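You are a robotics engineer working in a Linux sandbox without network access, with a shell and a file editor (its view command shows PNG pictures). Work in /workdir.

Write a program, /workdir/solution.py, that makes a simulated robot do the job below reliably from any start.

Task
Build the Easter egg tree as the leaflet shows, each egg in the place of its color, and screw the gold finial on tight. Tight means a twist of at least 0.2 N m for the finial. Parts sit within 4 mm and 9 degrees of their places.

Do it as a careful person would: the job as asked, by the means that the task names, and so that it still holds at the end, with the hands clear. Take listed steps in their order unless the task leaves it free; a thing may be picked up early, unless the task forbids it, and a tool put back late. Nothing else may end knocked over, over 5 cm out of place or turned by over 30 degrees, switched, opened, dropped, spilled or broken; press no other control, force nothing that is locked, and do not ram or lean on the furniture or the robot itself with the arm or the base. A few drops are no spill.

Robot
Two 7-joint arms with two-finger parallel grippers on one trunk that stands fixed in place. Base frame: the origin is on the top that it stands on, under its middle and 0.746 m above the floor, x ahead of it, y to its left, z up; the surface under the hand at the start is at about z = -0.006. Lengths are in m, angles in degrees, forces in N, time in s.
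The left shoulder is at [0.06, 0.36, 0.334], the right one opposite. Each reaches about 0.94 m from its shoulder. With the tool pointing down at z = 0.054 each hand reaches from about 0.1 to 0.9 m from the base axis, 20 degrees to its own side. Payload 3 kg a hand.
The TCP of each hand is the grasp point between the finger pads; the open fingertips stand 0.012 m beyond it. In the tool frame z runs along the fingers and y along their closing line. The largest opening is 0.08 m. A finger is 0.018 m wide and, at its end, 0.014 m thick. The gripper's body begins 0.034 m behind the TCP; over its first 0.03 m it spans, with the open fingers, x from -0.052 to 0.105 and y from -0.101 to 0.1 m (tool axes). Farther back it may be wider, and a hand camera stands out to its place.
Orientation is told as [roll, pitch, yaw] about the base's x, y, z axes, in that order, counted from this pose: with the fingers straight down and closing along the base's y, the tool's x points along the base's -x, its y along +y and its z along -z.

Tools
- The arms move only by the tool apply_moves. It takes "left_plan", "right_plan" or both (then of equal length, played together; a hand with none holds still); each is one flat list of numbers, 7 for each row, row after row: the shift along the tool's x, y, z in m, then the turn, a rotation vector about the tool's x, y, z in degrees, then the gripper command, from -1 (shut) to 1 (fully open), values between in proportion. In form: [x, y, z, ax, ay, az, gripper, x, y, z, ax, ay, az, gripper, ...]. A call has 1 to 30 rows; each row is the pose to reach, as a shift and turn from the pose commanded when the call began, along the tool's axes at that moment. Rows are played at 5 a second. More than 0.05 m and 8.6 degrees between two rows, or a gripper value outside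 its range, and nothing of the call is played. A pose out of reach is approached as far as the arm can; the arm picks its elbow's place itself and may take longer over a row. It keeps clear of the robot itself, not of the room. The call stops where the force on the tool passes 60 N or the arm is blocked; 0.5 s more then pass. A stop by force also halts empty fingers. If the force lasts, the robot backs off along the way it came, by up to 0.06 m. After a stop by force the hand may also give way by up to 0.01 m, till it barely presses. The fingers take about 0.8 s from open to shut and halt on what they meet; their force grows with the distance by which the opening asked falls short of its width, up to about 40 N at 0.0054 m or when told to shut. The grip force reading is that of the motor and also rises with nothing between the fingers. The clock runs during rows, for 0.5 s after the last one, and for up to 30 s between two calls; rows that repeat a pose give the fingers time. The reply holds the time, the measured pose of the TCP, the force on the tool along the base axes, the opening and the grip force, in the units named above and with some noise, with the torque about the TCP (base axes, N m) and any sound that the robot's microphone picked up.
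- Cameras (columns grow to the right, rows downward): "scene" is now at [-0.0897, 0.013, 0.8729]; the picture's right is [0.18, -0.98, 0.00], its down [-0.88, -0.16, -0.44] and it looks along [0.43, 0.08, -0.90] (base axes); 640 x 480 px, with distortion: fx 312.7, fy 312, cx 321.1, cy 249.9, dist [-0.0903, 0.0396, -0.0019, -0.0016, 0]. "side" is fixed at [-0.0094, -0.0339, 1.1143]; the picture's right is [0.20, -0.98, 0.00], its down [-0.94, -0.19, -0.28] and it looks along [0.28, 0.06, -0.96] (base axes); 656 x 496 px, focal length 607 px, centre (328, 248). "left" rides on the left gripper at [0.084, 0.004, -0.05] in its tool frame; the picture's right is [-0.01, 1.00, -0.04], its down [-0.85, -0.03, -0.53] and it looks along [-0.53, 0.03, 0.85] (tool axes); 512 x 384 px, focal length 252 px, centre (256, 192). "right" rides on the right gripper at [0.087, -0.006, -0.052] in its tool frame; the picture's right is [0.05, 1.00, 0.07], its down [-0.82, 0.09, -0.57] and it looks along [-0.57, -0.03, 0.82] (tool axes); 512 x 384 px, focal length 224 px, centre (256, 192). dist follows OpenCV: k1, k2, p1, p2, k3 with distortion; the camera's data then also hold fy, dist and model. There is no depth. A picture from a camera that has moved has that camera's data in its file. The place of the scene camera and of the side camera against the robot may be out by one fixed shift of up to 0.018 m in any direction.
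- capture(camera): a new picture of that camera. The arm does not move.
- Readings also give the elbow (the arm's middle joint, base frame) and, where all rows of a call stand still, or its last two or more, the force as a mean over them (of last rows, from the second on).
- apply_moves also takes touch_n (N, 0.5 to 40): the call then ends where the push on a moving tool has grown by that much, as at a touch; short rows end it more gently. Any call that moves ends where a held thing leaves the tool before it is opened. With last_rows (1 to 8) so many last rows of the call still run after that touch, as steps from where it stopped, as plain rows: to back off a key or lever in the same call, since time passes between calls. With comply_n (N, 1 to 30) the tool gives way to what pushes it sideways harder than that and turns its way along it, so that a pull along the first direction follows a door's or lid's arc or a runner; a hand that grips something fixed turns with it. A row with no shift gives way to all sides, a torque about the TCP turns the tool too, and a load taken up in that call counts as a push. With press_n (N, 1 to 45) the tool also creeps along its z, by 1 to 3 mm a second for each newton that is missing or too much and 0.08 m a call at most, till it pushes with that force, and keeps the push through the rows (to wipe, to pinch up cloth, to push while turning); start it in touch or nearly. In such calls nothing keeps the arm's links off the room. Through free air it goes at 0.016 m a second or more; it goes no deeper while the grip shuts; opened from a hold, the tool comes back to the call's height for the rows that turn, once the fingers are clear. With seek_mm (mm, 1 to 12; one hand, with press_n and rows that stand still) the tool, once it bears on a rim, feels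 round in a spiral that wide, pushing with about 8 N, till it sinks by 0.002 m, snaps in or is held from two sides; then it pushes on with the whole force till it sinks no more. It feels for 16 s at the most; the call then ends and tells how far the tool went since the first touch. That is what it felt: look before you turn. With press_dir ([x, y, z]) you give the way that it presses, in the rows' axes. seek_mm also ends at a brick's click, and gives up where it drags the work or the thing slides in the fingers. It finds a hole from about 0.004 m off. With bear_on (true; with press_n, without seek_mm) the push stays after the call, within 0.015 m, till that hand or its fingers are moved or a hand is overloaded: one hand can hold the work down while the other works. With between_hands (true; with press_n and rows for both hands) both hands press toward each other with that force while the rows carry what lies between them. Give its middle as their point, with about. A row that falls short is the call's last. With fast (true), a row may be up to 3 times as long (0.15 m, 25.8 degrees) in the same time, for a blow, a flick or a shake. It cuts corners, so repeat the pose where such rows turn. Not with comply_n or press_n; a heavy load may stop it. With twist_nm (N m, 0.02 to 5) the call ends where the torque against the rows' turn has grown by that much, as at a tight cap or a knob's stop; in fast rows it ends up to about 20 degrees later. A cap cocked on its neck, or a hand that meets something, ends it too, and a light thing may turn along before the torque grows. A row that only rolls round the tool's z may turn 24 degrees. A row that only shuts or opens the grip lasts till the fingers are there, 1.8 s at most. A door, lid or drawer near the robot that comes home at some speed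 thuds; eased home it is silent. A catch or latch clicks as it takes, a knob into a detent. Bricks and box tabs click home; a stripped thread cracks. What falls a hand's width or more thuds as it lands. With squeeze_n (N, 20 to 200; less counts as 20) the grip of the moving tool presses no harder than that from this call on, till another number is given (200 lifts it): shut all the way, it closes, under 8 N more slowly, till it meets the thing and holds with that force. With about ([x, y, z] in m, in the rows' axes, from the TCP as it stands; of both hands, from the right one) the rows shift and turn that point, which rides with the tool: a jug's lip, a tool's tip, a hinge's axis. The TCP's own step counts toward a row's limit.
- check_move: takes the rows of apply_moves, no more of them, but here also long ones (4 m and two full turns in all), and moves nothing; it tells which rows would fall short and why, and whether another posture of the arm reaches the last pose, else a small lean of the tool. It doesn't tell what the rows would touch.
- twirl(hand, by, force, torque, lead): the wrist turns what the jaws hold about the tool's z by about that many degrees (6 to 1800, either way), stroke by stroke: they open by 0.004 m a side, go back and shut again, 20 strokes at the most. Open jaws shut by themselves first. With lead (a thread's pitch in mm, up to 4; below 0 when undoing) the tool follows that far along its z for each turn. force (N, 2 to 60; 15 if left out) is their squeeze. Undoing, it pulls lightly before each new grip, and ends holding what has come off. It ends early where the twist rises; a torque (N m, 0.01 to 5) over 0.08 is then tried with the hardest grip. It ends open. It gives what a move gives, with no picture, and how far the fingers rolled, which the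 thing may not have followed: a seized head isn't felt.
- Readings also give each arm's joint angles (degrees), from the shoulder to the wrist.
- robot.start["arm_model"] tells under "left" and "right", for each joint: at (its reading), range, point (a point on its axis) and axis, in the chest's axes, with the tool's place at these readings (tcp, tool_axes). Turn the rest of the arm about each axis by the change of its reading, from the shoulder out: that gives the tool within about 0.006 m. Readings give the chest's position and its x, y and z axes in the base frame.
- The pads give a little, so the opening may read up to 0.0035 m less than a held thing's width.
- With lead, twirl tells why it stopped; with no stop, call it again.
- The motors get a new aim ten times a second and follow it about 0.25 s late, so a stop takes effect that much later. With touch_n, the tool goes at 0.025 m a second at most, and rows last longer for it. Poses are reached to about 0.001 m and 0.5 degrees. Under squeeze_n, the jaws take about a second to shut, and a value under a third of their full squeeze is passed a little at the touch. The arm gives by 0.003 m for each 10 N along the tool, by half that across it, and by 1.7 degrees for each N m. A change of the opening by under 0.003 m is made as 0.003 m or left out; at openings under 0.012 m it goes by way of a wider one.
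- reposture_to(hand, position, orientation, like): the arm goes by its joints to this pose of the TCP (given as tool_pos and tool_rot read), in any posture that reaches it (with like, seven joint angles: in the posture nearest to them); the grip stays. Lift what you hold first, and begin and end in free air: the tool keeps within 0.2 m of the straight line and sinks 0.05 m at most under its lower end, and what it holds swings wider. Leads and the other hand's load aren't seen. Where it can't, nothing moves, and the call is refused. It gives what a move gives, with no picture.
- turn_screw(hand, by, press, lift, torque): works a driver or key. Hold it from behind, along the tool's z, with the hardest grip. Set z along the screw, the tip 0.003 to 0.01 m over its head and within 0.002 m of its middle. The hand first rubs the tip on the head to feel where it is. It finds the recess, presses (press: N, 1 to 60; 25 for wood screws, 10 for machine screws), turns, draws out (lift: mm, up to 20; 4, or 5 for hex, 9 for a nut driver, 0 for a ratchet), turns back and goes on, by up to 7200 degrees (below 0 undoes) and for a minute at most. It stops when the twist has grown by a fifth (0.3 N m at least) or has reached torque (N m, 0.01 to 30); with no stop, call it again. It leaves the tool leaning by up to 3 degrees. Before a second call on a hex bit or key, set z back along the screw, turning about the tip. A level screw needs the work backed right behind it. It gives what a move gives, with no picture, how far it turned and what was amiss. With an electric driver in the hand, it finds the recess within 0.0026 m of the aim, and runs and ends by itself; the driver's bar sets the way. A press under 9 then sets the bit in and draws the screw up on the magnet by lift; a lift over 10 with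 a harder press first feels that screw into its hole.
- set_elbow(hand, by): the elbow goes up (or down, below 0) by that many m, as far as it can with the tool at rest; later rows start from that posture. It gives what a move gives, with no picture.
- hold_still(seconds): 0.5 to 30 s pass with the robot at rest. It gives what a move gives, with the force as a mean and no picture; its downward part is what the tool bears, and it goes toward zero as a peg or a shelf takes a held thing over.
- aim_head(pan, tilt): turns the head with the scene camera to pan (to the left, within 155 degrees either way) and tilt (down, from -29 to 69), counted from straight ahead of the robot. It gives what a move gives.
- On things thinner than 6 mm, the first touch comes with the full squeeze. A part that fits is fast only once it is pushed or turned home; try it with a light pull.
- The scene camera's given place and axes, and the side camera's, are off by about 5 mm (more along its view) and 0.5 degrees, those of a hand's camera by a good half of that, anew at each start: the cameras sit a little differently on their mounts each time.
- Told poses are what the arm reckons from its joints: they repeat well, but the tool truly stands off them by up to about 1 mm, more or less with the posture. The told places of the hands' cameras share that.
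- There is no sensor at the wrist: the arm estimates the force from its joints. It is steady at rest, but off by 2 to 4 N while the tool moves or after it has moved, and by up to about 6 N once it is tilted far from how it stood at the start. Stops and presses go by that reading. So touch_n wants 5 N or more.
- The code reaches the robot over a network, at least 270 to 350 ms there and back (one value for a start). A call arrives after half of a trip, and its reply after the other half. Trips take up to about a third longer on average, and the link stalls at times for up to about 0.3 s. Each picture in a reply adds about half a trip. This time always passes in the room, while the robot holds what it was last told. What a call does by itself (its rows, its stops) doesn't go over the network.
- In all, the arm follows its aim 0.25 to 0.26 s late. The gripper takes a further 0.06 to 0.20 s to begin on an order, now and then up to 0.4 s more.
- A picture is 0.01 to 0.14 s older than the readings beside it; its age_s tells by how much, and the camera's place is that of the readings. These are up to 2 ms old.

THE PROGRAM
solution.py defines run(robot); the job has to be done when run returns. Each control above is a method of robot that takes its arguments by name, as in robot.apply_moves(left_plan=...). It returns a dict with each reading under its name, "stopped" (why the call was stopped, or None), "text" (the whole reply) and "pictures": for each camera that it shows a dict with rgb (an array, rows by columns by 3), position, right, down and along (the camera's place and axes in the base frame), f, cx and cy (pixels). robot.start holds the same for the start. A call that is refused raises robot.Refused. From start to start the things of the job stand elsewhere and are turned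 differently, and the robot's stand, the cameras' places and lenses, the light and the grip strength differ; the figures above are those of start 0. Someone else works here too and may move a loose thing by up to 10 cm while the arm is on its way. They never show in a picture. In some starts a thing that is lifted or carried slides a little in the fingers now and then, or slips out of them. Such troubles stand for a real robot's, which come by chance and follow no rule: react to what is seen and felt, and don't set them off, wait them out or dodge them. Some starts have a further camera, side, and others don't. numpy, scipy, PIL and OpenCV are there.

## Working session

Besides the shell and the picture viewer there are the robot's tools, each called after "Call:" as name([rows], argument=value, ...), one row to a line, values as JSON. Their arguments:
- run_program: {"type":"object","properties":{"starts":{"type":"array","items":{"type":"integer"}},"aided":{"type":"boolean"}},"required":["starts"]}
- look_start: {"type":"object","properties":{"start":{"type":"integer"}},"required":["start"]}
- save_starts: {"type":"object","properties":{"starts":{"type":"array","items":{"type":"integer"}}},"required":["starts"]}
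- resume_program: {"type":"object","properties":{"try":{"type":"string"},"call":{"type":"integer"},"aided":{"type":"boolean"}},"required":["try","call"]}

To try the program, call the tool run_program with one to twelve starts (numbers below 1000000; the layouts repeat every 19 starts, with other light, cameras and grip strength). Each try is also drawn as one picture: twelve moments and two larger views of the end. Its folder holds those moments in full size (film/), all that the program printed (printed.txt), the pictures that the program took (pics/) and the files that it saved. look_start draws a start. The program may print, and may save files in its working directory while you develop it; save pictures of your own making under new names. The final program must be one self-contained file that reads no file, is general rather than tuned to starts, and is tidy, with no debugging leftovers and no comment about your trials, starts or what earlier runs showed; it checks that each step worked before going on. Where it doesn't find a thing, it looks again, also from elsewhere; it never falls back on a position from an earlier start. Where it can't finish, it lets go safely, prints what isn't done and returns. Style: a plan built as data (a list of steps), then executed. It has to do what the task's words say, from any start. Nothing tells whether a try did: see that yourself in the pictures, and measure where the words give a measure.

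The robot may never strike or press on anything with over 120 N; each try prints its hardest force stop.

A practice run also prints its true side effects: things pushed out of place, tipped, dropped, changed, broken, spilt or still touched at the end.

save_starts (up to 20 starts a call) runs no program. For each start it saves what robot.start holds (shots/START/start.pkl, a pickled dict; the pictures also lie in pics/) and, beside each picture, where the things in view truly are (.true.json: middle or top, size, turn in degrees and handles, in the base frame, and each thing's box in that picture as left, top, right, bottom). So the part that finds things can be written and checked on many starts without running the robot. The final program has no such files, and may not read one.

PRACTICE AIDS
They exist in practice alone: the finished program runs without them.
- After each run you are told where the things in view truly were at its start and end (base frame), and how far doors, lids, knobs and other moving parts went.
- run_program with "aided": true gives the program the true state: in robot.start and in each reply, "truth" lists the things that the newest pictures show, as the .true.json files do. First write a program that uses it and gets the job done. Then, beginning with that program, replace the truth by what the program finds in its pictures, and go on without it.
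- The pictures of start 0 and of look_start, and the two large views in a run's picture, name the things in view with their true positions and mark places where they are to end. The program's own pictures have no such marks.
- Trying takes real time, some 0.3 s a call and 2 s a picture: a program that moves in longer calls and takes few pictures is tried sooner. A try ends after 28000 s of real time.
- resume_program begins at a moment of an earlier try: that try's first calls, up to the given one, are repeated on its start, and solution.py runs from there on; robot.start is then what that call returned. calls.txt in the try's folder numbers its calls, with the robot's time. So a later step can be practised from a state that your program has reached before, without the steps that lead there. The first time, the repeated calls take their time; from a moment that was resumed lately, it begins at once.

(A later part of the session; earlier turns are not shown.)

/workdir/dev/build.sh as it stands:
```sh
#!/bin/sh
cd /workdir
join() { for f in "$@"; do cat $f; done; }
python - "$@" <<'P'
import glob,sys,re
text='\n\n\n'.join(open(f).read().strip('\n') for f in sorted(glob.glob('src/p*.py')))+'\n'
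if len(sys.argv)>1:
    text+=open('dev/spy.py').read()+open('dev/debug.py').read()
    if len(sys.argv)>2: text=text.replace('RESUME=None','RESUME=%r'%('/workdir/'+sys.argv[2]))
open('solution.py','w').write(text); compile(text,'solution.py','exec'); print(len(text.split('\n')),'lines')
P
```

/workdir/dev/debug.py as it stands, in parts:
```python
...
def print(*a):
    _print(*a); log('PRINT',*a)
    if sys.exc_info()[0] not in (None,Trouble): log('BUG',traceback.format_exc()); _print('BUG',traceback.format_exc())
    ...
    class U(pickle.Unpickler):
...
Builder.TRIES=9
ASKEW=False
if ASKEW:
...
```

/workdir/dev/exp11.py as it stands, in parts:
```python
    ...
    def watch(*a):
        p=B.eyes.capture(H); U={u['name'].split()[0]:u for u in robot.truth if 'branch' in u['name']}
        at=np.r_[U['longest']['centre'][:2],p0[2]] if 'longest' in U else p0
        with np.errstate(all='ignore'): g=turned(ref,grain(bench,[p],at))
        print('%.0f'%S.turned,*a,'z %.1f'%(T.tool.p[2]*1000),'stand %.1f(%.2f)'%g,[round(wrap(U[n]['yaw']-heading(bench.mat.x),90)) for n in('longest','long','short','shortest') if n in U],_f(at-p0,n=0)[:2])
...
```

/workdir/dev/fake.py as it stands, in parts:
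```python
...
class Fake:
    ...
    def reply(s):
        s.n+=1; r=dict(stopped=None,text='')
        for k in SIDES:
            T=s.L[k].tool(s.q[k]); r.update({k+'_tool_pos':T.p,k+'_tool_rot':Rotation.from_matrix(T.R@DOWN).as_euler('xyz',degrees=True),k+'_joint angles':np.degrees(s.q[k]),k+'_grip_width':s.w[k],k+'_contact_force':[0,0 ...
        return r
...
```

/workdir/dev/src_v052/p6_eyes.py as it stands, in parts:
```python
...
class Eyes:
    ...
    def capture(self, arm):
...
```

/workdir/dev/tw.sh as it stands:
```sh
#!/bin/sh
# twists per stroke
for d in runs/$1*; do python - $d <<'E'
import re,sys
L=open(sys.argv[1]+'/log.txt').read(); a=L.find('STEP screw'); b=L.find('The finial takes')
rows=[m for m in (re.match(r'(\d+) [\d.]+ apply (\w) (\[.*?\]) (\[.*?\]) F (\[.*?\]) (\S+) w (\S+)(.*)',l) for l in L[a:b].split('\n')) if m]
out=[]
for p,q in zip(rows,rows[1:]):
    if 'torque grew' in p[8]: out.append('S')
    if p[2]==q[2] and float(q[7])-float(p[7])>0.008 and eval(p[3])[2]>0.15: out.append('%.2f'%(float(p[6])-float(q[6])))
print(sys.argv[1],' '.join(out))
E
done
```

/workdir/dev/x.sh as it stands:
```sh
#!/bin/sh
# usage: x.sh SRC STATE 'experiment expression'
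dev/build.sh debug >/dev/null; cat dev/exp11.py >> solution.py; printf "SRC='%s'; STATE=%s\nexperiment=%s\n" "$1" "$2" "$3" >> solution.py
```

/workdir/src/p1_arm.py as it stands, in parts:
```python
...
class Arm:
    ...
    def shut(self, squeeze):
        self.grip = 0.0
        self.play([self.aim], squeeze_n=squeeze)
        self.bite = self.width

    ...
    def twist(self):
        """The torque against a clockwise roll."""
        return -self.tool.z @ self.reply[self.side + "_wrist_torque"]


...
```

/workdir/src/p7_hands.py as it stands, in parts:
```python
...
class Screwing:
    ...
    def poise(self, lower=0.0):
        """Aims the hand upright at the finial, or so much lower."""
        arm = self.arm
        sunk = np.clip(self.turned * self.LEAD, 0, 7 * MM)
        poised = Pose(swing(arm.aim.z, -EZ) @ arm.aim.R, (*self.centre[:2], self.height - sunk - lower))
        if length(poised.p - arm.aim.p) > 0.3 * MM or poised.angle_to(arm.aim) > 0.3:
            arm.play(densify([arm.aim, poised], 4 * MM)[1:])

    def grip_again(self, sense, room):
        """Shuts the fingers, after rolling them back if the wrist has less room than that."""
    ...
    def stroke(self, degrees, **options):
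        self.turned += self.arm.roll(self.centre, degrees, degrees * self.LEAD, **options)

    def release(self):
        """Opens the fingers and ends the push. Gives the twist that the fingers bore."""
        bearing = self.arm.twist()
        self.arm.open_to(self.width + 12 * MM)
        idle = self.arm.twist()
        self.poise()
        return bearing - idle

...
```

Call:
resume_program(try="065_start18", call=452, aided=true)

```text
start 18: the program ran to its end; ended at 1118 s after 187 calls; force stops 0; side effects: none; picture: runs/068_start18/film.png
truly, at the start (base frame, m): longest branch middle [0.338, 0.284, 0.023], turned 84.0 degrees; spacer bead middle [0.147, 0.208, 0.008], turned -166.0 degrees; pink peg egg middle [0.187, -0.144, 0.023], turned 29.0 degrees; blue peg egg middle [0.276, -0.364, 0.015], turned 37.0 degrees; long branch middle [0.46, 0.277, 0.023], turned 78.0 degrees; spacer bead middle [0.441, -0.045, 0.015], turned -135.0 degrees; yellow peg egg middle [0.421, -0.246, 0.023], turned -121.0 degrees; green peg egg middle [0.271, -0.082, 0.023], turned -117.0 degrees; short branch middle [0.254, 0.289, 0.019], turned 57.0 degrees; spacer bead middle [0.142, 0.08, 0.008], turned 145.0 degrees; blue peg egg middle [0.273, -0.221, 0.023], turned 115.0 degrees; pink peg egg middle [0.365, -0.161, 0.023], turned 107.0 degrees; shortest branch middle [0.381, 0.285, 0.023], turned -99.0 degrees; spacer bead middle [0.125, 0.019, 0.008], turned -80.0 degrees; green peg egg middle [0.268, -0.286, 0.023], turned -95.0 degrees; yellow peg egg middle [0.45, -0.385, 0.009], turned -157.0 degrees
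truly, at the end (base frame, m): longest branch middle [0.349, 0.05, 0.057], turned 83.0 degrees; spacer bead middle [0.35, 0.049, 0.141], turned -133.0 degrees; pink peg egg middle [0.187, -0.144, 0.023], turned 29.0 degrees; blue peg egg middle [0.335, -0.419, 0.015], turned 36.0 degrees; long branch middle [0.35, 0.05, 0.093], turned -7.0 degrees; spacer bead middle [0.35, 0.05, 0.07], turned -41.0 degrees; yellow peg egg middle [0.421, -0.247, 0.023], turned -121.0 degrees; green peg egg middle [0.272, -0.082, 0.023], turned -117.0 degrees; short branch middle [0.349, 0.05, 0.128], turned 81.0 degrees; spacer bead middle [0.349, 0.05, 0.177], turned 141.0 degrees; blue peg egg middle [0.273, -0.221, 0.023], turned 115.0 degrees; pink peg egg middle [0.365, -0.161, 0.023], turned 107.0 degrees; shortest branch middle [0.349, 0.05, 0.164], turned -10.0 degrees; spacer bead middle [0.35, 0.049, 0.106], turned -57.0 degrees; green peg egg middle [0.268, -0.286, 0.023], turned -95.0 degrees; yellow peg egg middle [0.45, -0.385, 0.009], turned -157.0 degrees
0 z 217.2 stand -0.6(0.14) [0, 0, 0, 0] [0.0, 0.0]
249 0.00 23N [-0.1, -0.7] z 214.7 stand -0.6(0.13) [0, 0, 0, 0] [0.0, 0.0]
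517 0.04 19N [0.1, -0.8] z 215.4 stand 0.3(0.10) [0, 0, 0, 0] [0.0, 0.0]
784 0.01 18N [0.8, -1.3] z 214.3 stand 0.2(0.11) [0, 0, 0, 0] [0.0, -1.0]
1051 -0.02 16N [0.4, -0.9] z 212.7 stand 0.0(0.12) [0, 0, 0, 0] [1.0, -1.0]
1319 0.00 18N [0.4, -0.8] z 212.2 stand -0.5(0.12) [0, 0, 0, 0] [1.0, -1.0]
1586 0.06 15N [0.4, -1.0] z 211.2 stand -0.1(0.13) [0, 0, 0, 0] [1.0, -1.0]
1853 0.43 19N [0.4, -1.0] z 210.4 stand -0.9(0.13) [0, 0, -1, -1] [1.0, -1.0]
1869 0.57 20N [0.7, -0.7] z 210.6 stand -0.6(0.12) [0, -1, -1, -1] [1.0, 0.0]
1885 0.16 19N [0.2, -0.6] z 210.3 stand -0.2(0.10) [-1, -1, -1, -2] [1.0, 0.0]
1901 0.17 17N [0.6, -0.6] z 210.7 stand -0.4(0.13) [-1, -1, -2, -2] [1.0, -1.0]
1917 0.26 19N [0.6, -0.8] z 211.0 stand -0.2(0.12) [-1, -1, -2, -2] [1.0, -1.0]
1933 0.40 19N [0.5, -0.5] z 210.3 stand -0.3(0.09) [-1, -1, -2, -2] [1.0, -1.0]
1949 0.34 20N [1.4, -0.7] z 210.2 stand -1.8(0.13) [-1, -1, -2, -3] [2.0, -1.0]
1965 0.50 16N [1.2, 0.1] z 211.0 stand -0.8(0.14) [-1, -1, -2, -3] [2.0, -1.0]
1981 0.57 20N [1.4, -0.4] z 210.6 stand -0.8(0.13) [-1, -1, -3, -3] [2.0, -1.0]
1997 0.61 19N [2.0, -0.6] z 210.3 stand -0.7(0.14) [-1, -1, -3, -3] [2.0, -1.0]
The finial takes 0.57 N m after 5.5 turns.
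True
turned 1997 stand -1.4 (0.27) branches moved [-1.1 -1.4 -2.7 -3.6] rel [ 0.2 -0.  -1.3 -2.2] [2.6, -1.6, 1.0]
```

```bash
cd /workdir && sed -i 's/^ASKEW=False/ASKEW=True/' dev/debug.py && dev/build.sh debug && sed -i 's/^ASKEW=True/ASKEW=False/' dev/debug.py
```

```text
2603 lines
```

Call:
run_program(starts=[14,28], aided=true)

```text
start 14: the program ran to its end; ended at 1435 s after 857 calls; force stops 0; side effects: none; picture: runs/069_start14/film.png
truly, at the start (base frame, m): longest branch middle [0.34, 0.218, 0.028], turned 96.0 degrees; spacer bead middle [0.176, -0.106, 0.012], turned 125.0 degrees; pink peg egg middle [0.52, -0.287, 0.028], turned -66.0 degrees; blue peg egg middle [0.275, 0.063, 0.028], turned -119.0 degrees; long branch middle [0.449, 0.212, 0.028], turned 84.0 degrees; spacer bead middle [0.523, -0.099, 0.02], turned 70.0 degrees; yellow peg egg middle [0.343, -0.202, 0.028], turned 15.0 degrees; green peg egg middle [0.466, -0.416, 0.02], turned 0.0 degrees; short branch middle [0.28, 0.222, 0.028], turned 106.0 degrees; spacer bead middle [0.167, 0.077, 0.012], turned 11.0 degrees; blue peg egg middle [0.554, -0.412, 0.02], turned 25.0 degrees; pink peg egg middle [0.631, -0.336, 0.013], turned 141.0 degrees; shortest branch middle [0.398, 0.225, 0.028], turned 83.0 degrees; spacer bead middle [0.206, -0.237, 0.012], turned 40.0 degrees; green peg egg middle [0.432, -0.259, 0.028], turned -125.0 degrees; yellow peg egg middle [0.526, -0.234, 0.028], turned 122.0 degrees
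truly, at the end (base frame, m): longest branch middle [0.4, -0.012, 0.062], turned 96.0 degrees; spacer bead middle [0.401, -0.012, 0.075], turned -57.0 degrees; pink peg egg middle [0.387, 0.108, 0.083], turned 173.0 degrees; blue peg egg middle [0.392, 0.061, 0.155], turned -165.0 degrees; long branch middle [0.401, -0.012, 0.098], turned -174.0 degrees; spacer bead middle [0.4, -0.012, 0.184], turned -142.0 degrees; yellow peg egg middle [0.454, -0.007, 0.192], turned 165.0 degrees; green peg egg middle [0.346, -0.016, 0.192], turned 120.0 degrees; short branch middle [0.4, -0.011, 0.134], turned -84.0 degrees; spacer bead middle [0.4, -0.012, 0.148], turned -153.0 degrees; blue peg egg middle [0.413, -0.132, 0.083], turned -94.0 degrees; pink peg egg middle [0.408, -0.084, 0.155], turned 146.0 degrees; shortest branch middle [0.4, -0.012, 0.171], turned 5.0 degrees; spacer bead middle [0.4, -0.011, 0.112], turned -126.0 degrees; green peg egg middle [0.499, -0.001, 0.119], turned -125.0 degrees; yellow peg egg middle [0.302, -0.023, 0.119], turned 32.0 degrees
The finial takes 0.57 N m after 6.3 turns.
The tree is built and its finial is tight.
wall 2039 robot 1955 calls 857 rss 474

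start 28: the program ran to its end; ended at 1934 s after 1115 calls; force stops 0; side effects: none; picture: runs/069_start28/film.png
truly, at the start (base frame, m): longest branch middle [0.331, 0.272, 0.027], turned 94.0 degrees; spacer bead middle [0.476, -0.118, 0.019], turned 20.0 degrees; pink peg egg middle [0.372, -0.111, 0.027], turned 87.0 degrees; blue peg egg middle [0.372, -0.2, 0.027], turned -94.0 degrees; long branch middle [0.461, 0.27, 0.027], turned 81.0 degrees; spacer bead middle [0.271, 0.12, 0.019], turned 118.0 degrees; yellow peg egg middle [0.25, -0.179, 0.027], turned -104.0 degrees; green peg egg middle [0.467, -0.374, 0.019], turned -19.0 degrees; short branch middle [0.263, 0.271, 0.027], turned 77.0 degrees; spacer bead middle [0.171, 0.113, 0.011], turned 119.0 degrees; blue peg egg middle [0.349, -0.374, 0.019], turned -94.0 degrees; pink peg egg middle [0.576, -0.279, 0.013], turned 64.0 degrees; shortest branch middle [0.383, 0.277, 0.027], turned -77.0 degrees; spacer bead middle [0.258, -0.135, 0.019], turned -130.0 degrees; green peg egg middle [0.417, -0.325, 0.027], turned 49.0 degrees; yellow peg egg middle [0.583, -0.23, 0.013], turned 129.0 degrees
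truly, at the end (base frame, m): longest branch middle [0.39, 0.04, 0.061], turned -88.0 degrees; spacer bead middle [0.39, 0.04, 0.148], turned 31.0 degrees; pink peg egg middle [0.386, 0.162, 0.082], turned -63.0 degrees; blue peg egg middle [0.395, -0.081, 0.082], turned -124.0 degrees; long branch middle [0.39, 0.04, 0.098], turned -179.0 degrees; spacer bead middle [0.39, 0.04, 0.075], turned -141.0 degrees; yellow peg egg middle [0.291, 0.038, 0.119], turned 106.0 degrees; green peg egg middle [0.336, 0.04, 0.192], turned 71.0 degrees; short branch middle [0.39, 0.04, 0.134], turned 91.0 degrees; spacer bead middle [0.39, 0.04, 0.184], turned 134.0 degrees; blue peg egg middle [0.389, 0.112, 0.155], turned -135.0 degrees; pink peg egg middle [0.392, -0.033, 0.155], turned -71.0 degrees; shortest branch middle [0.39, 0.04, 0.171], turned 180.0 degrees; spacer bead middle [0.39, 0.04, 0.111], turned -167.0 degrees; green peg egg middle [0.489, 0.043, 0.119], turned -23.0 degrees; yellow peg egg middle [0.443, 0.04, 0.192], turned -33.0 degrees
To thread on the longest branch: the longest branch cannot be put down as it sits in the hand.
To screw the finial on tight: the part has left the left hand.
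The finial takes 0.52 N m after 6.2 turns.
To set the green egg on the long branch: the green egg is not where it was.
To set the pink egg on the short branch: the pink egg cannot be put down as it sits in the hand.
The tree is built and its finial is tight.
wall 2490 robot 2320 calls 1115 rss 469
```

```bash
cd /workdir; dev/tw.sh 069; (python -m dev.g3 069_start14 & python -m dev.g3 069_start28; wait); for r in runs/069*; do echo $r; grep -h "^scale" $r/log.txt; grep -h "ASKEW\|==== done.*\(straight\|thread on\)" $r/log.txt | cut -c1-140; done; cat dev/o5.py dev/o7.py
```

```text
runs/069_start14 -0.06 -0.03 0.01 0.02 -0.11 0.05 -0.05 S 0.20 0.15 S 0.22 0.24 0.26 0.35 0.55 0.48 0.57 0.57 0.69
runs/069_start28 0.04 0.00 0.02 0.14 S 0.00 0.04 0.03 -0.04 S 0.54 0.58 0.29 0.35 0.38 0.28 0.44 0.51 0.52 0.60
069_start14 L/R -0.1(0.50) t1 0.1(0.46) t2 -0.0(0.39) t34 0.0(0.39) fin -1.3(0.19) after -0.2(0.34) eggs -0.7(0.29) end 2.0(0.27)
069_start28 L/R -0.1(0.35) t1 0.1(0.39) t2 0.2(0.45) t34 1.6(0.31) fin -6.6(0.17) after -5.7(0.28) eggs -4.3(0.21) end -5.5(0.30)
runs/069_start14
scale 0.9531247230120631 stand [399.8, -10.4, 6.0] 6.480218713851662 96s
ASKEW 6.215534508808876
==== done thread on the longest branch 55s ERR [-0.9, 1.0, -1.2] tilt 0/0 yaw -76.9/103.0
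==== done straighten the longest branch 23s 
ASKEW 5.5196978516127935
==== done thread on the long branch 40s ERR [0.9, 1.0, -0.6] tilt 0/0 yaw 12.6/-167.0
==== done straighten the long branch 19s 
ASKEW 7.312208141685591
==== done thread on the short branch 51s ERR [-0.3, 0.1, -0.5] tilt 0/0 yaw -75.2/-75.0
==== done straighten the short branch 25s 
ASKEW 7.411156035828447
==== done thread on the shortest branch 41s ERR [-0.6, 1.1, -1.2] tilt 0/0 yaw 15.5/16.0
==== done straighten the shortest branch 26s 
==== done keep the longest branch straight 0s 
==== done keep the long branch straight 0s 
==== done keep the short branch straight 0s 
==== done keep the shortest branch straight 0s 
runs/069_start28
scale 0.957262934977426 stand [383.2, 40.4, 5.9] 4.42078062482404 95s
ASKEW 6.363343733952032
ASKEW 7.624709458498188
==== done thread on the longest branch 129s ERR [-0.1, 1.3, 0.0] tilt 0/0 yaw -77.7/-78.0
==== done straighten the longest branch 17s 
ASKEW 5.745029785542089
==== done thread on the long branch 65s ERR [0.4, 0.4, -1.7] tilt 0/0 yaw 10.6/-169.0
==== done straighten the long branch 18s 
ASKEW 4.657704825162846
==== done thread on the short branch 37s ERR [-0.3, 0.7, -0.0] tilt 0/0 yaw -79.9/100.0
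==== done straighten the short branch 25s 
ASKEW -7.740433138021826
==== done thread on the shortest branch 44s ERR [0.7, 0.4, 0.0] tilt 0/0 yaw -1.7/178.0
==== done straighten the shortest branch 23s 
==== done keep the longest branch straight 27s 
==== done keep the long branch straight 0s 
==== done keep the short branch straight 0s 
==== done keep the shortest branch straight 0s 
from dev.st import *
import re
for d in sorted(glob.glob('runs/%s*'%sys.argv[1])):
    try: S=shots(d[5:])
    except Exception as e: continue
    L=open(d+'/log.txt').read(); mat=float(re.search(r'^scale \S+ stand \[.*?\] (\S+)',L,re.M).group(1))
    out=[]; last={}
    for s in S:
        if s['truth']: last[s['tag']]=s['truth']
    for tag,T in last.items():
        if tag.startswith(('thread','screw','look')):
            y={u['name'].split()[0]:u for u in T if 'branch' in u['name'] and u['centre'][2]>0.045}
            out.append(' '.join('%+.0f'%wrap(y[n]['yaw']-mat,90) for n in('longest','long','short','shortest') if n in y))
    print(d[5:],'%5.1f'%mat,' | '.join(out),flush=True)
"""when did the built branches move, other than in threading/straightening"""
from dev.st import *
for d in sorted(glob.glob('runs/%s*'%sys.argv[1])):
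    try: S=shots(d[5:])
    except Exception as e: continue
    last={}; out=[]
    for s in S:
        ev=[]
        for u in s['truth'] or []:
            if 'branch' in u['name'] and u['centre'][2]>0.045:
                n=u['name']; own=s['tag'] in('thread on the '+n,'straighten the '+n)
                if n in last and not own:
                    dy=wrap(u['yaw']-last[n][0]['yaw']); dp=length(np.subtract(u['centre'],last[n][0]['centre']))*1000
                    if abs(dy)>1.5 or dp>1.5: ev.append('%s %+.0f/%.0fmm'%(n[:-7],dy,dp)); since=last[n][1]
                last[n]=u,s['n']
        if ev: out.append('[%s %d-%d: %s]'%(s['tag'][:12],since,s['n'],', '.join(ev)))
    print(d[5:],*out,flush=True)
```

```bash
cd /workdir && python -m dev.o5 069; python -m dev.o7 069; python -m dev.o7 065;  awk '/STEP screw/{f=1} /The finial takes/{f=0} f' runs/069_start28/log.txt | grep -v "^    fit\|to_take" | cut -c1-130 | tail -n 135
```

```text
069_start14   6.5 +7 | -0 | -0 +7 | -0 +1 | -0 +1 +9 | -0 +1 +2 | -0 +1 +2 +10 | -0 +1 +2 +2 | -0 +1 +2 +2 | -0 -0 -0 -1 | -0 -0 -0 -1
069_start28   4.4 +8 | -0 | +2 +7 | +1 +1 | +2 +1 +6 | +2 +1 +2 | +2 +1 +2 -6 | +1 +1 +2 +2 | +1 +1 +2 +2 | -2 -3 -3 -4 | -2 -3 -3 -4
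069_start14 [screw the fi 443-617: short -2/1mm, shortest -3/2mm] [set the blue 641-647: short +0/2mm] [set the pink 670-676: short +0/2mm]
069_start28 [screw the fi 610-790: longest -3/6mm, long -3/7mm, short -4/7mm, shortest -5/7mm]
065_start10 [screw the fi 435-629: longest +1/2mm, long +0/2mm, short +1/2mm, shortest -2/2mm]
065_start16 [screw the fi 409-582: longest +0/4mm, long +0/4mm, short -1/3mm, shortest -2/3mm]
065_start18 [screw the fi 447-604: longest -2/6mm, long -3/6mm, short -4/6mm, shortest -6/6mm] [set the blue 626-631: short +0/2mm, shortest +0/2mm] [set the blue 631-634: short +0/2mm, shortest +0/2mm]
065_start36 [screw the fi 369-535: longest +0/4mm, long -1/4mm, short -2/4mm, shortest -3/4mm] [set the pink 587-591: longest +0/2mm, long +1/2mm, short +1/3mm, shortest +1/4mm] [set the pink 591-594: longest +0/2mm, long +0/2mm, short +0/3mm, shortest +0/4mm]
647 1121.9 apply l [0.3831, 0.0407, 0.2236] [0.0, 0.1, 40.5] F [-2.9, 4.2, 18.5] -0.09 w 0.0286  
648 1125.4 apply l [0.3828, 0.0402, 0.2229] [0.0, -0.1, 145.3] F [-4.5, 4.1, 19.6] -0.11 w 0.0286  
649 1126.5 apply l [0.3831, 0.04, 0.2229] [0.0, -0.1, 141.1] F [-1.1, 2.4, 19.8] -0.09 w 0.0286  
650 1127.6 apply l [0.3832, 0.04, 0.2229] [0.0, 0.0, 137.0] F [-1.8, 3.9, 20.3] 0.09 w 0.0286  
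651 1128.7 apply l [0.3834, 0.0396, 0.2228] [0.0, 0.0, 133.0] F [-2.6, 3.8, 18.2] -0.02 w 0.0286  
652 1129.8 apply l [0.3832, 0.0398, 0.2227] [0.0, 0.2, 129.1] F [-1.2, 6.4, 20.4] 0.09 w 0.0286  
653 1131.5 apply l [0.3831, 0.04, 0.2227] [0.0, 0.2, 129.1] F [0.5, 1.2, 2.6] -0.05 w 0.0397  
654 1132.7 apply l [0.3826, 0.041, 0.2234] [0.4, -0.1, 129.1] F [1.5, 0.8, 2.0] -0.26 w 0.0397  
655 1136.4 apply l [0.3826, 0.041, 0.2229] [0.0, 0.0, 41.5] F [2.0, 2.4, 0.0] -0.26 w 0.0397  
656 1137.9 apply l [0.3828, 0.0407, 0.2229] [0.1, 0.1, 41.1] F [2.9, 1.0, 0.2] -0.24 w 0.0286  
657 1139.1 apply l [0.3831, 0.0404, 0.2229] [0.1, 0.1, 41.1] F [-2.0, 5.7, 18.0] -0.27 w 0.0286  
658 1141.0 apply l [0.3828, 0.0409, 0.2227] [0.1, 0.0, -8.9] F [-0.1, 2.9, 1.9] 0.0 w 0.0286  ['stopped in row 3 (left hand): the 
659 1142.3 apply l [0.3838, 0.0399, 0.2228] [0.2, 0.1, -9.0] F [-4.7, 5.6, 20.5] 0.04 w 0.0286  
660 1143.3 apply l [0.3842, 0.0394, 0.2228] [0.2, 0.0, -12.8] F [-3.9, 5.7, 20.7] -0.03 w 0.0286  
661 1144.4 apply l [0.3842, 0.0396, 0.2228] [0.1, -0.1, -16.8] F [-3.1, 6.4, 21.9] 0.1 w 0.0286  
662 1145.5 apply l [0.3842, 0.0394, 0.2227] [0.1, -0.1, -20.8] F [-3.0, 5.0, 19.8] 0.05 w 0.0286  
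663 1146.6 apply l [0.3844, 0.0394, 0.2228] [0.1, -0.2, -24.9] F [-1.4, 4.7, 18.5] -0.14 w 0.0286  
664 1148.7 apply l [0.3841, 0.0397, 0.2227] [0.1, -0.3, -25.0] F [0.5, 1.8, 0.6] -0.14 w 0.0397  
665 1150.2 apply l [0.3835, 0.0396, 0.2222] [0.1, -0.2, -25.0] F [2.0, 1.8, 0.9] -0.05 w 0.0397  
666 1151.5 apply l [0.3838, 0.0398, 0.2222] [0.1, -0.3, -25.0] F [1.6, 3.3, 0.9] -0.09 w 0.0286  
667 1153.0 apply l [0.384, 0.0398, 0.2222] [0.0, -0.3, -25.0] F [-0.9, 6.8, 17.2] -0.05 w 0.0286  
668 1155.9 apply l [0.3831, 0.0401, 0.2216] [0.0, -0.3, 144.3] F [-2.4, 6.4, 21.8] -0.09 w 0.0286  
669 1156.9 apply l [0.3838, 0.0392, 0.2217] [0.0, -0.2, 140.3] F [-2.5, 8.9, 19.6] -0.07 w 0.0286  
670 1158.0 apply l [0.3838, 0.0393, 0.2216] [0.0, 0.0, 136.2] F [-1.1, 5.4, 18.6] -0.02 w 0.0286  
671 1159.1 apply l [0.384, 0.0392, 0.2216] [0.0, 0.2, 132.1] F [-2.1, 5.9, 20.2] 0.08 w 0.0286  
672 1160.1 apply l [0.3838, 0.0395, 0.2215] [0.0, 0.5, 128.3] F [-2.6, 4.9, 17.2] 0.05 w 0.0286  
673 1161.8 apply l [0.3838, 0.0395, 0.2215] [0.0, 0.5, 128.2] F [1.9, 1.0, 0.2] 0.01 w 0.0397  
674 1163.2 apply l [0.3829, 0.0401, 0.2214] [0.1, -0.1, 128.2] F [0.5, 1.6, 1.2] -0.13 w 0.0397  
675 1166.9 apply l [0.3831, 0.0399, 0.2216] [-0.3, 0.1, 41.0] F [1.6, -1.1, 1.4] -0.11 w 0.0397  
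676 1168.4 apply l [0.383, 0.0401, 0.2216] [-0.3, 0.1, 40.6] F [0.6, 0.0, 0.6] -0.1 w 0.0286  
677 1169.9 apply l [0.3837, 0.0396, 0.222] [-0.1, 0.1, 40.5] F [-3.2, 3.7, 20.4] -0.12 w 0.0286  
678 1174.2 apply l [0.3833, 0.0401, 0.2209] [0.0, 0.1, 145.6] F [-1.3, 2.8, 17.6] -0.02 w 0.0286  
679 1175.3 apply l [0.3837, 0.0397, 0.221] [-0.1, 0.2, 141.6] F [-1.5, 4.7, 18.2] -0.09 w 0.0286  
680 1176.4 apply l [0.3837, 0.0397, 0.2209] [-0.1, 0.4, 137.6] F [-2.0, 6.0, 17.0] -0.06 w 0.0286  
681 1177.5 apply l [0.3839, 0.0393, 0.2209] [0.0, 0.4, 133.7] F [-1.7, 5.8, 19.2] -0.01 w 0.0286  
682 1178.6 apply l [0.3839, 0.0393, 0.2208] [0.0, 0.4, 129.4] F [-1.9, 4.3, 18.5] -0.12 w 0.0286  
683 1180.3 apply l [0.3839, 0.0394, 0.2208] [0.0, 0.4, 129.4] F [1.2, 0.6, 2.4] -0.15 w 0.0397  
684 1181.8 apply l [0.3831, 0.0403, 0.2213] [0.0, 0.4, 129.4] F [-0.6, 1.4, 0.3] -0.21 w 0.0397  
685 1185.5 apply l [0.3831, 0.0403, 0.2209] [-0.1, 0.0, 41.5] F [1.9, 1.2, 2.2] -0.08 w 0.0397  
686 1186.8 apply l [0.3833, 0.0402, 0.2208] [-0.1, -0.1, 41.3] F [3.0, 0.2, 2.3] -0.11 w 0.0289  
687 1188.3 apply l [0.3837, 0.0402, 0.2206] [0.0, -0.1, 41.3] F [-1.0, 5.7, 21.2] -0.06 w 0.0289  
688 1193.3 apply l [0.3836, 0.0398, 0.2197] [0.1, 0.0, 145.2] F [-4.4, 1.9, 20.6] 0.05 w 0.0289  
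689 1194.4 apply l [0.3838, 0.0395, 0.2197] [0.1, 0.1, 141.1] F [-2.1, 4.9, 20.5] 0.12 w 0.0289  
690 1195.5 apply l [0.3838, 0.0396, 0.2196] [0.0, 0.3, 137.1] F [-4.8, 4.2, 19.1] 0.01 w 0.0289  
691 1196.6 apply l [0.3838, 0.0395, 0.2196] [0.0, 0.4, 133.1] F [-2.1, 5.7, 18.8] -0.03 w 0.0289  
692 1197.7 apply l [0.3839, 0.0394, 0.2196] [0.0, 0.4, 129.1] F [-1.6, 5.7, 16.2] -0.06 w 0.0289  
693 1199.5 apply l [0.3836, 0.0396, 0.2195] [0.0, 0.4, 129.1] F [0.0, -0.2, 0.9] -0.02 w 0.0397  
694 1201.0 apply l [0.3832, 0.0403, 0.2202] [0.0, 0.4, 129.1] F [1.2, 1.0, 1.1] -0.12 w 0.0397  
695 1204.7 apply l [0.3837, 0.0403, 0.2199] [-0.3, -0.1, 41.5] F [1.8, 0.0, 0.7] -0.07 w 0.0397  
696 1206.1 apply l [0.3838, 0.0401, 0.2201] [-0.3, 0.0, 41.2] F [2.1, -0.9, 0.4] 0.0 w 0.0289  
697 1207.6 apply l [0.3841, 0.0398, 0.22] [-0.2, -0.1, 41.2] F [-1.1, 4.8, 20.1] -0.03 w 0.0289  
698 1210.6 apply l [0.3827, 0.0396, 0.2193] [-0.3, -0.2, -142.9] F [-0.6, 3.0, 3.2] -0.02 w 0.0289  ['stopped in row 11 (left hand
699 1211.9 apply l [0.3835, 0.0393, 0.2195] [-0.3, -0.2, -143.1] F [-6.4, 3.1, 20.7] -0.11 w 0.0289  
700 1213.0 apply l [0.3843, 0.0399, 0.2195] [-0.3, -0.1, -146.3] F [-6.7, 3.9, 20.5] 0.2 w 0.0289  
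701 1214.1 apply l [0.3864, 0.0409, 0.2192] [0.2, 0.1, -150.4] F [0.2, 6.4, 21.0] 0.2 w 0.0289  
702 1215.1 apply l [0.3863, 0.0397, 0.2193] [0.3, 0.2, -154.2] F [4.7, 1.7, 17.2] 0.17 w 0.0289  
703 1216.2 apply l [0.3859, 0.0394, 0.2192] [0.3, 0.2, -157.8] F [0.2, 1.5, 19.7] 0.48 w 0.0289  
704 1217.9 apply l [0.386, 0.0395, 0.2191] [0.4, 0.3, -157.9] F [1.0, 1.5, 2.1] -0.06 w 0.0397  
705 1219.4 apply l [0.3841, 0.0407, 0.2194] [0.2, -0.2, -158.9] F [0.4, 0.7, 1.1] -0.13 w 0.0397  
706 1220.8 apply l [0.3843, 0.0403, 0.2194] [0.2, -0.1, -158.9] F [0.1, -0.3, 0.8] -0.11 w 0.0289  
707 1222.3 apply l [0.3852, 0.0394, 0.2194] [0.0, -0.1, -158.9] F [-1.4, 1.3, 18.9] -0.08 w 0.0289  
708 1223.4 apply l [0.3852, 0.0394, 0.2194] [0.1, 0.0, -161.7] F [-1.9, 1.3, 18.4] 0.47 w 0.0289  
709 1224.5 apply l [0.3852, 0.0395, 0.2194] [0.1, 0.1, -165.4] F [-1.1, 2.8, 19.7] 0.53 w 0.0289  
710 1225.5 apply l [0.3853, 0.0397, 0.2194] [0.1, 0.2, -169.6] F [-2.0, 1.6, 19.0] 0.66 w 0.0289  
711 1226.8 apply l [0.3856, 0.0396, 0.2194] [0.1, 0.3, -173.9] F [-2.1, 5.3, 22.0] 0.56 w 0.0289  
712 1228.5 apply l [0.3856, 0.0398, 0.2192] [0.2, 0.3, -174.2] F [0.4, 1.5, 1.5] -0.02 w 0.0397  
713 1230.0 apply l [0.3844, 0.0407, 0.2195] [0.2, -0.1, -175.0] F [1.8, 1.5, 0.4] -0.17 w 0.0397  
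714 1232.1 apply r [0.3932, -0.0797, 0.0597] [-0.1, 59.9, -85.2] F [3.1, 0.6, 2.8] 0.6 w 0.0251  
715 1233.2 apply l [0.3835, 0.0406, 0.2193] [0.2, -0.1, -175.0] F [0.9, 1.5, -0.7] -0.16 w 0.0397  
716 1234.4 apply l [0.3823, 0.04, 0.2196] [0.3, 0.4, -175.1] F [3.8, -1.2, 0.5] -0.13 w 0.0284  
717 1235.9 apply l [0.3826, 0.0396, 0.2195] [0.1, 0.4, -175.1] F [-2.5, 3.9, 17.8] -0.1 w 0.0284  
718 1237.0 apply l [0.3827, 0.04, 0.2195] [0.1, 0.5, -178.5] F [-5.8, 3.2, 20.2] 0.08 w 0.0284  
719 1238.1 apply l [0.383, 0.04, 0.2195] [0.1, 0.5, 177.7] F [-3.2, 4.9, 21.2] 0.07 w 0.0284  
720 1239.2 apply l [0.3833, 0.0402, 0.2195] [0.1, 0.5, 173.8] F [-2.5, 6.3, 21.0] 0.14 w 0.0284  
721 1240.2 apply l [0.3834, 0.0405, 0.2195] [0.1, 0.5, 169.6] F [-3.6, 5.6, 20.2] 0.22 w 0.0284  
722 1242.5 apply l [0.383, 0.0409, 0.2192] [0.2, 0.6, 169.6] F [0.9, -0.1, 2.9] -0.07 w 0.0402  
723 1244.0 apply l [0.3827, 0.04, 0.2198] [-0.2, 0.0, 169.1] F [0.3, 2.5, 1.2] -0.24 w 0.0402  
724 1245.3 apply l [0.3825, 0.0405, 0.2198] [-0.2, 0.0, 169.1] F [0.4, 3.6, 1.1] -0.2 w 0.0284  
725 1246.8 apply l [0.3834, 0.0404, 0.2199] [-0.3, 0.0, 169.1] F [-4.5, 7.6, 19.6] -0.16 w 0.0284  
726 1247.8 apply l [0.3836, 0.0408, 0.2199] [-0.3, 0.3, 165.6] F [-2.3, 8.8, 19.9] 0.08 w 0.0284  
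727 1248.9 apply l [0.3839, 0.0409, 0.2199] [-0.3, 0.3, 161.8] F [-2.5, 7.9, 18.4] 0.12 w 0.0284  
728 1250.1 apply l [0.3838, 0.041, 0.2194] [-0.4, 0.5, 157.6] F [0.0, 8.9, 18.3] 0.18 w 0.0284  
729 1251.2 apply l [0.3843, 0.0407, 0.2196] [-0.5, 0.4, 153.9] F [-0.7, 11.8, 17.8] 0.27 w 0.0284  
730 1253.3 apply l [0.3842, 0.041, 0.2194] [-0.4, 0.6, 154.0] F [0.5, 1.2, 1.4] -0.08 w 0.0402  
731 1254.8 apply l [0.3825, 0.0403, 0.2201] [-0.1, 0.1, 153.0] F [-0.4, 0.6, 1.5] -0.27 w 0.0402  
732 1258.3 apply l [0.3825, 0.0403, 0.2197] [0.0, -0.3, 41.5] F [0.9, 2.3, 1.1] -0.14 w 0.0402  
733 1259.7 apply l [0.3836, 0.0391, 0.2205] [-0.3, -0.3, 41.1] F [5.8, 0.0, 2.4] -0.18 w 0.0275  
734 1261.1 apply l [0.3846, 0.0382, 0.2203] [0.0, -0.3, 41.0] F [4.0, -0.7, 18.8] -0.24 w 0.0275  
735 1262.2 apply l [0.3846, 0.0381, 0.2202] [0.0, -0.4, 37.6] F [3.3, -1.5, 19.9] 0.03 w 0.0275  
736 1263.3 apply l [0.3846, 0.0382, 0.2201] [-0.1, -0.5, 33.7] F [1.8, -0.6, 18.9] 0.14 w 0.0275  
737 1264.4 apply l [0.3848, 0.0382, 0.22] [0.0, -0.5, 29.6] F [0.3, 0.6, 19.1] 0.26 w 0.0275  
738 1265.5 apply l [0.3847, 0.0384, 0.22] [0.0, -0.5, 25.7] F [0.6, -0.7, 18.1] 0.25 w 0.0275  
739 1267.2 apply l [0.3846, 0.0385, 0.2199] [0.0, -0.5, 25.6] F [1.1, 2.3, 1.0] -0.13 w 0.0397  
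740 1268.7 apply l [0.3823, 0.0401, 0.2199] [0.0, -0.5, 25.1] F [0.4, 1.9, 0.2] -0.15 w 0.0397  
741 1270.0 apply l [0.3827, 0.039, 0.2201] [0.0, -0.1, 25.0] F [2.9, -1.7, 2.1] -0.01 w 0.0275  
742 1271.5 apply l [0.3835, 0.0381, 0.2199] [0.2, 0.0, 25.0] F [1.2, -0.4, 19.3] 0.01 w 0.0275  
743 1272.6 apply l [0.3833, 0.0384, 0.2198] [0.1, -0.2, 21.6] F [-1.1, -0.2, 18.9] 0.22 w 0.0275  
744 1273.6 apply l [0.3832, 0.0388, 0.2198] [0.0, -0.3, 17.7] F [-0.9, 1.1, 20.5] 0.22 w 0.0275  
745 1274.7 apply l [0.3831, 0.0392, 0.2198] [0.0, -0.4, 13.7] F [-1.3, 2.8, 19.0] 0.26 w 0.0275  
746 1275.8 apply l [0.3832, 0.0394, 0.2199] [0.0, -0.4, 9.8] F [-1.6, 2.4, 19.1] 0.26 w 0.0275  
747 1277.5 apply l [0.383, 0.0393, 0.2198] [0.0, -0.4, 9.8] F [0.4, 1.7, 1.7] -0.02 w 0.0405  
748 1279.0 apply l [0.3829, 0.0406, 0.2201] [0.0, 0.0, 8.9] F [1.4, 0.7, -0.4] -0.17 w 0.0405  
749 1280.2 apply l [0.3828, 0.0395, 0.2202] [0.0, 0.0, 8.9] F [1.0, -1.2, -0.2] -0.15 w 0.0275  
750 1281.7 apply l [0.3831, 0.0392, 0.2201] [0.1, 0.0, 8.9] F [-5.0, 2.8, 19.8] -0.25 w 0.0275  
751 1282.8 apply l [0.3831, 0.0394, 0.2201] [0.0, -0.1, 5.8] F [-4.9, 2.7, 21.7] 0.19 w 0.0275  
752 1283.8 apply l [0.3835, 0.0398, 0.2201] [0.1, -0.2, 1.8] F [-4.7, 3.8, 20.2] 0.29 w 0.0275  
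753 1284.9 apply l [0.3833, 0.0403, 0.22] [0.0, -0.5, -1.9] F [-3.1, 6.1, 18.4] 0.34 w 0.0275  
754 1286.0 apply l [0.3833, 0.0403, 0.2201] [0.0, -0.5, -6.0] F [-1.2, 7.3, 19.7] 0.4 w 0.0275  
755 1287.8 apply l [0.3831, 0.0402, 0.22] [0.0, -0.5, -6.0] F [0.5, 1.4, 0.4] -0.04 w 0.0405  
756 1289.2 apply l [0.3826, 0.0404, 0.2204] [-0.1, 0.0, -7.0] F [2.3, 1.6, -0.6] -0.08 w 0.0405  
757 1290.7 apply l [0.3827, 0.0405, 0.2203] [-0.1, 0.0, -7.0] F [2.4, 2.5, -0.3] -0.03 w 0.0275  
758 1292.2 apply l [0.3829, 0.0403, 0.2203] [-0.1, 0.0, -7.0] F [-3.0, 7.2, 19.3] -0.01 w 0.0275  
759 1293.2 apply l [0.3833, 0.0404, 0.2204] [0.0, -0.1, -10.2] F [-4.6, 6.2, 20.1] 0.36 w 0.0275  
760 1294.3 apply l [0.3833, 0.0409, 0.2203] [0.0, -0.3, -13.7] F [-3.3, 7.0, 20.1] 0.25 w 0.0275  
761 1295.4 apply l [0.3838, 0.0409, 0.2204] [0.0, -0.4, -17.7] F [-1.8, 8.5, 21.2] 0.35 w 0.0275  
762 1296.5 apply l [0.3843, 0.0413, 0.2203] [0.1, -0.4, -22.0] F [-2.0, 9.2, 20.2] 0.4 w 0.0275  
763 1298.2 apply l [0.3841, 0.0417, 0.2201] [0.0, -0.6, -22.0] F [1.9, 0.3, -0.2] -0.11 w 0.0405  
764 1299.7 apply l [0.3826, 0.0405, 0.22] [-0.2, -0.1, -23.0] F [2.4, 1.4, 0.8] -0.22 w 0.0405  
765 1301.0 apply l [0.3829, 0.0413, 0.2203] [0.3, 0.1, -22.8] F [1.5, 4.1, 2.9] -0.04 w 0.0275  
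766 1302.4 apply l [0.3836, 0.041, 0.2201] [0.2, 0.1, -22.9] F [-1.7, 9.5, 21.7] -0.16 w 0.0275  
767 1303.5 apply l [0.3842, 0.0414, 0.2199] [0.1, 0.0, -25.9] F [0.0, 9.6, 18.5] 0.39 w 0.0275  
768 1304.6 apply l [0.3847, 0.0418, 0.2199] [0.1, -0.2, -29.9] F [-0.7, 12.3, 22.0] 0.38 w 0.0275  
769 1305.7 apply l [0.3846, 0.0415, 0.22] [0.2, -0.4, -33.6] F [0.4, 12.4, 19.9] 0.37 w 0.0275  
770 1306.8 apply l [0.3851, 0.0422, 0.2202] [0.1, -0.4, -37.7] F [-0.4, 11.6, 20.4] 0.48 w 0.0275  
771 1308.7 apply l [0.3851, 0.0418, 0.22] [0.0, -0.6, -38.0] F [0.4, 1.2, 2.8] -0.04 w 0.0405  
772 1310.2 apply l [0.3823, 0.0402, 0.2209] [0.1, 0.1, -39.0] F [0.9, 1.0, 1.3] -0.07 w 0.0405  
773 1311.3 apply l [0.3831, 0.0404, 0.2197] [0.1, 0.1, -39.0] F [1.3, 0.1, 0.3] 0.02 w 0.0405  
774 1312.6 apply l [0.3841, 0.0412, 0.2197] [-0.3, -0.2, -38.8] F [1.7, 3.9, 3.0] 0.07 w 0.0275  
775 1314.0 apply l [0.385, 0.0418, 0.2194] [-0.4, -0.2, -38.9] F [-2.3, 11.0, 21.0] -0.01 w 0.0275  
776 1315.1 apply l [0.3857, 0.0413, 0.2194] [-0.2, -0.2, -41.7] F [-0.6, 10.8, 20.1] 0.46 w 0.0275  
777 1316.2 apply l [0.386, 0.0415, 0.2193] [-0.2, -0.3, -45.5] F [0.1, 8.8, 19.3] 0.44 w 0.0275  
778 1317.3 apply l [0.386, 0.0416, 0.2193] [-0.1, -0.4, -49.4] F [4.7, 8.1, 19.0] 0.66 w 0.0275  
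779 1318.3 apply l [0.386, 0.0415, 0.2194] [0.1, -0.5, -53.7] F [4.7, 8.8, 17.6] 0.55 w 0.0275  
780 1320.6 apply l [0.3868, 0.0427, 0.2193] [0.0, -0.6, -53.6] F [0.7, 0.8, 1.5] -0.05 w 0.0405  
781 1322.0 apply l [0.3836, 0.0407, 0.2194] [0.3, -0.2, -55.0] F [1.4, 1.9, 0.2] -0.22 w 0.0405  
```

```bash
cd /workdir && grep -h "STEP screw" runs/069_start28/log.txt; awk '$1>=618 && $1<=640' runs/069_start28/log.txt | grep "^6" | cut -c1-140; ls runs/069_start28/pics | head -5;  ls runs/065_start18/pics | head -5
```

```text
==== STEP screw the finial on tight call 479
618 1071.2 apply l [0.383, 0.0406, 0.226] [0.0, -0.1, 142.6] F [-3.2, 6.5, 19.5] -0.15 w 0.0281  
619 1072.3 apply l [0.383, 0.0405, 0.2259] [0.0, 0.1, 138.5] F [-3.5, 7.0, 18.7] -0.07 w 0.0281  
620 1073.5 apply l [0.3833, 0.0403, 0.226] [0.1, 0.1, 134.5] F [-3.4, 4.3, 19.4] -0.08 w 0.0281  
621 1074.6 apply l [0.3828, 0.0408, 0.2258] [0.1, 0.4, 130.5] F [-3.4, 3.7, 20.5] 0.04 w 0.0281  
622 1075.6 apply l [0.3829, 0.0405, 0.2258] [0.1, 0.4, 126.5] F [-2.3, 3.9, 19.3] 0.01 w 0.0281  
623 1077.9 apply l [0.3828, 0.0406, 0.2258] [0.1, 0.4, 126.5] F [1.5, 1.4, 0.3] -0.03 w 0.0402  
624 1079.4 apply l [0.3829, 0.0406, 0.2263] [0.2, -0.2, 126.5] F [0.2, 0.1, 0.9] -0.17 w 0.0402  
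625 1083.1 apply l [0.3826, 0.0407, 0.2255] [0.1, 0.0, 39.5] F [-0.9, 0.5, 0.8] -0.08 w 0.0402  
626 1084.4 apply l [0.382, 0.0407, 0.2257] [0.1, 0.0, 39.1] F [-1.4, 1.2, 1.2] -0.09 w 0.0284  
627 1085.7 apply l [0.3824, 0.0402, 0.2258] [0.2, 0.0, 39.1] F [-4.3, 3.8, 17.9] -0.1 w 0.0284  
628 1090.0 apply l [0.3831, 0.0403, 0.2247] [0.0, -0.4, 143.2] F [-3.7, 4.9, 19.2] -0.1 w 0.0284  
629 1091.1 apply l [0.3833, 0.0399, 0.2247] [-0.1, -0.3, 139.4] F [-3.5, 5.0, 17.1] -0.06 w 0.0284  
630 1092.2 apply l [0.3831, 0.0401, 0.2246] [-0.1, -0.1, 135.5] F [-2.6, 5.3, 15.8] -0.09 w 0.0284  
631 1093.2 apply l [0.3834, 0.0398, 0.2247] [0.0, 0.0, 131.2] F [-3.3, 6.4, 16.4] -0.13 w 0.0284  
632 1094.3 apply l [0.3827, 0.0405, 0.2244] [0.0, 0.2, 127.5] F [-4.4, 1.9, 15.5] -0.07 w 0.0284  
633 1096.0 apply l [0.3831, 0.0401, 0.2245] [0.0, 0.1, 127.4] F [0.8, 0.0, 2.1] -0.07 w 0.0405  
634 1097.2 apply l [0.3825, 0.0406, 0.2251] [0.0, 0.1, 127.4] F [1.2, 1.8, 1.3] -0.08 w 0.0405  
635 1100.9 apply l [0.3826, 0.0404, 0.2248] [0.0, 0.2, 39.7] F [1.4, 2.2, 1.9] -0.13 w 0.0405  
636 1102.2 apply l [0.3823, 0.0406, 0.2247] [0.0, 0.2, 39.4] F [-0.5, 3.4, 3.0] -0.14 w 0.0286  
637 1103.5 apply l [0.3828, 0.0401, 0.2247] [0.1, 0.2, 39.3] F [-3.9, 6.4, 18.7] -0.18 w 0.0286  
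638 1108.2 apply l [0.383, 0.0401, 0.2238] [0.0, -0.3, 144.6] F [-3.3, 6.9, 18.4] 0.01 w 0.0286  
639 1109.3 apply l [0.3833, 0.0397, 0.2238] [-0.1, -0.2, 140.9] F [-4.9, 4.8, 20.4] 0.04 w 0.0286  
640 1110.3 apply l [0.383, 0.04, 0.2237] [0.0, 0.0, 136.7] F [-3.2, 2.4, 18.3] -0.11 w 0.0286  
000_left.json
000_left.png
000_right.json
000_right.png
000_scene.json
000_left.json
000_left.png
000_right.json
000_right.png
000_scene.json
```

```bash
cd /workdir && cat >> dev/exp11.py <<'E'
def steps(S,T,H,shut_at=12,n=24,first=150):
    R=SPY[0]; R.aim_head(pan=150,tilt=-20); R.capture(camera='scene'); H.grip=0.042
    def show(*a):
        R.capture(camera=T.side); U={u['name'].split()[0]:u for u in R.truth}
        watch(*a,[U[k]['yaw'] for k in('finial','tree') if k in U],[round(u['yaw']) for u in sorted((u for u in R.truth if 'bead' in u['name']),key=lambda u:u['centre'][2])])
    S.poise(S.GIVE); show(); S.stroke(first); show('%.2f'%T.twist())
    for k in range(n):
        S.stroke(6); show('%.2f'%T.twist(),round(T.reply[T.side+'_contact_force'][2]))
        if k%4==3:
            print('release %.2f'%S.release())
            if k==shut_at-1: H.shut(30); show('shut')
            S.grip_again(1,30); S.poise(S.GIVE)
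    R.aim_head(pan=0,tilt=62)
E
dev/x.sh 069_start28 479 steps
```

```text
(no output)
```

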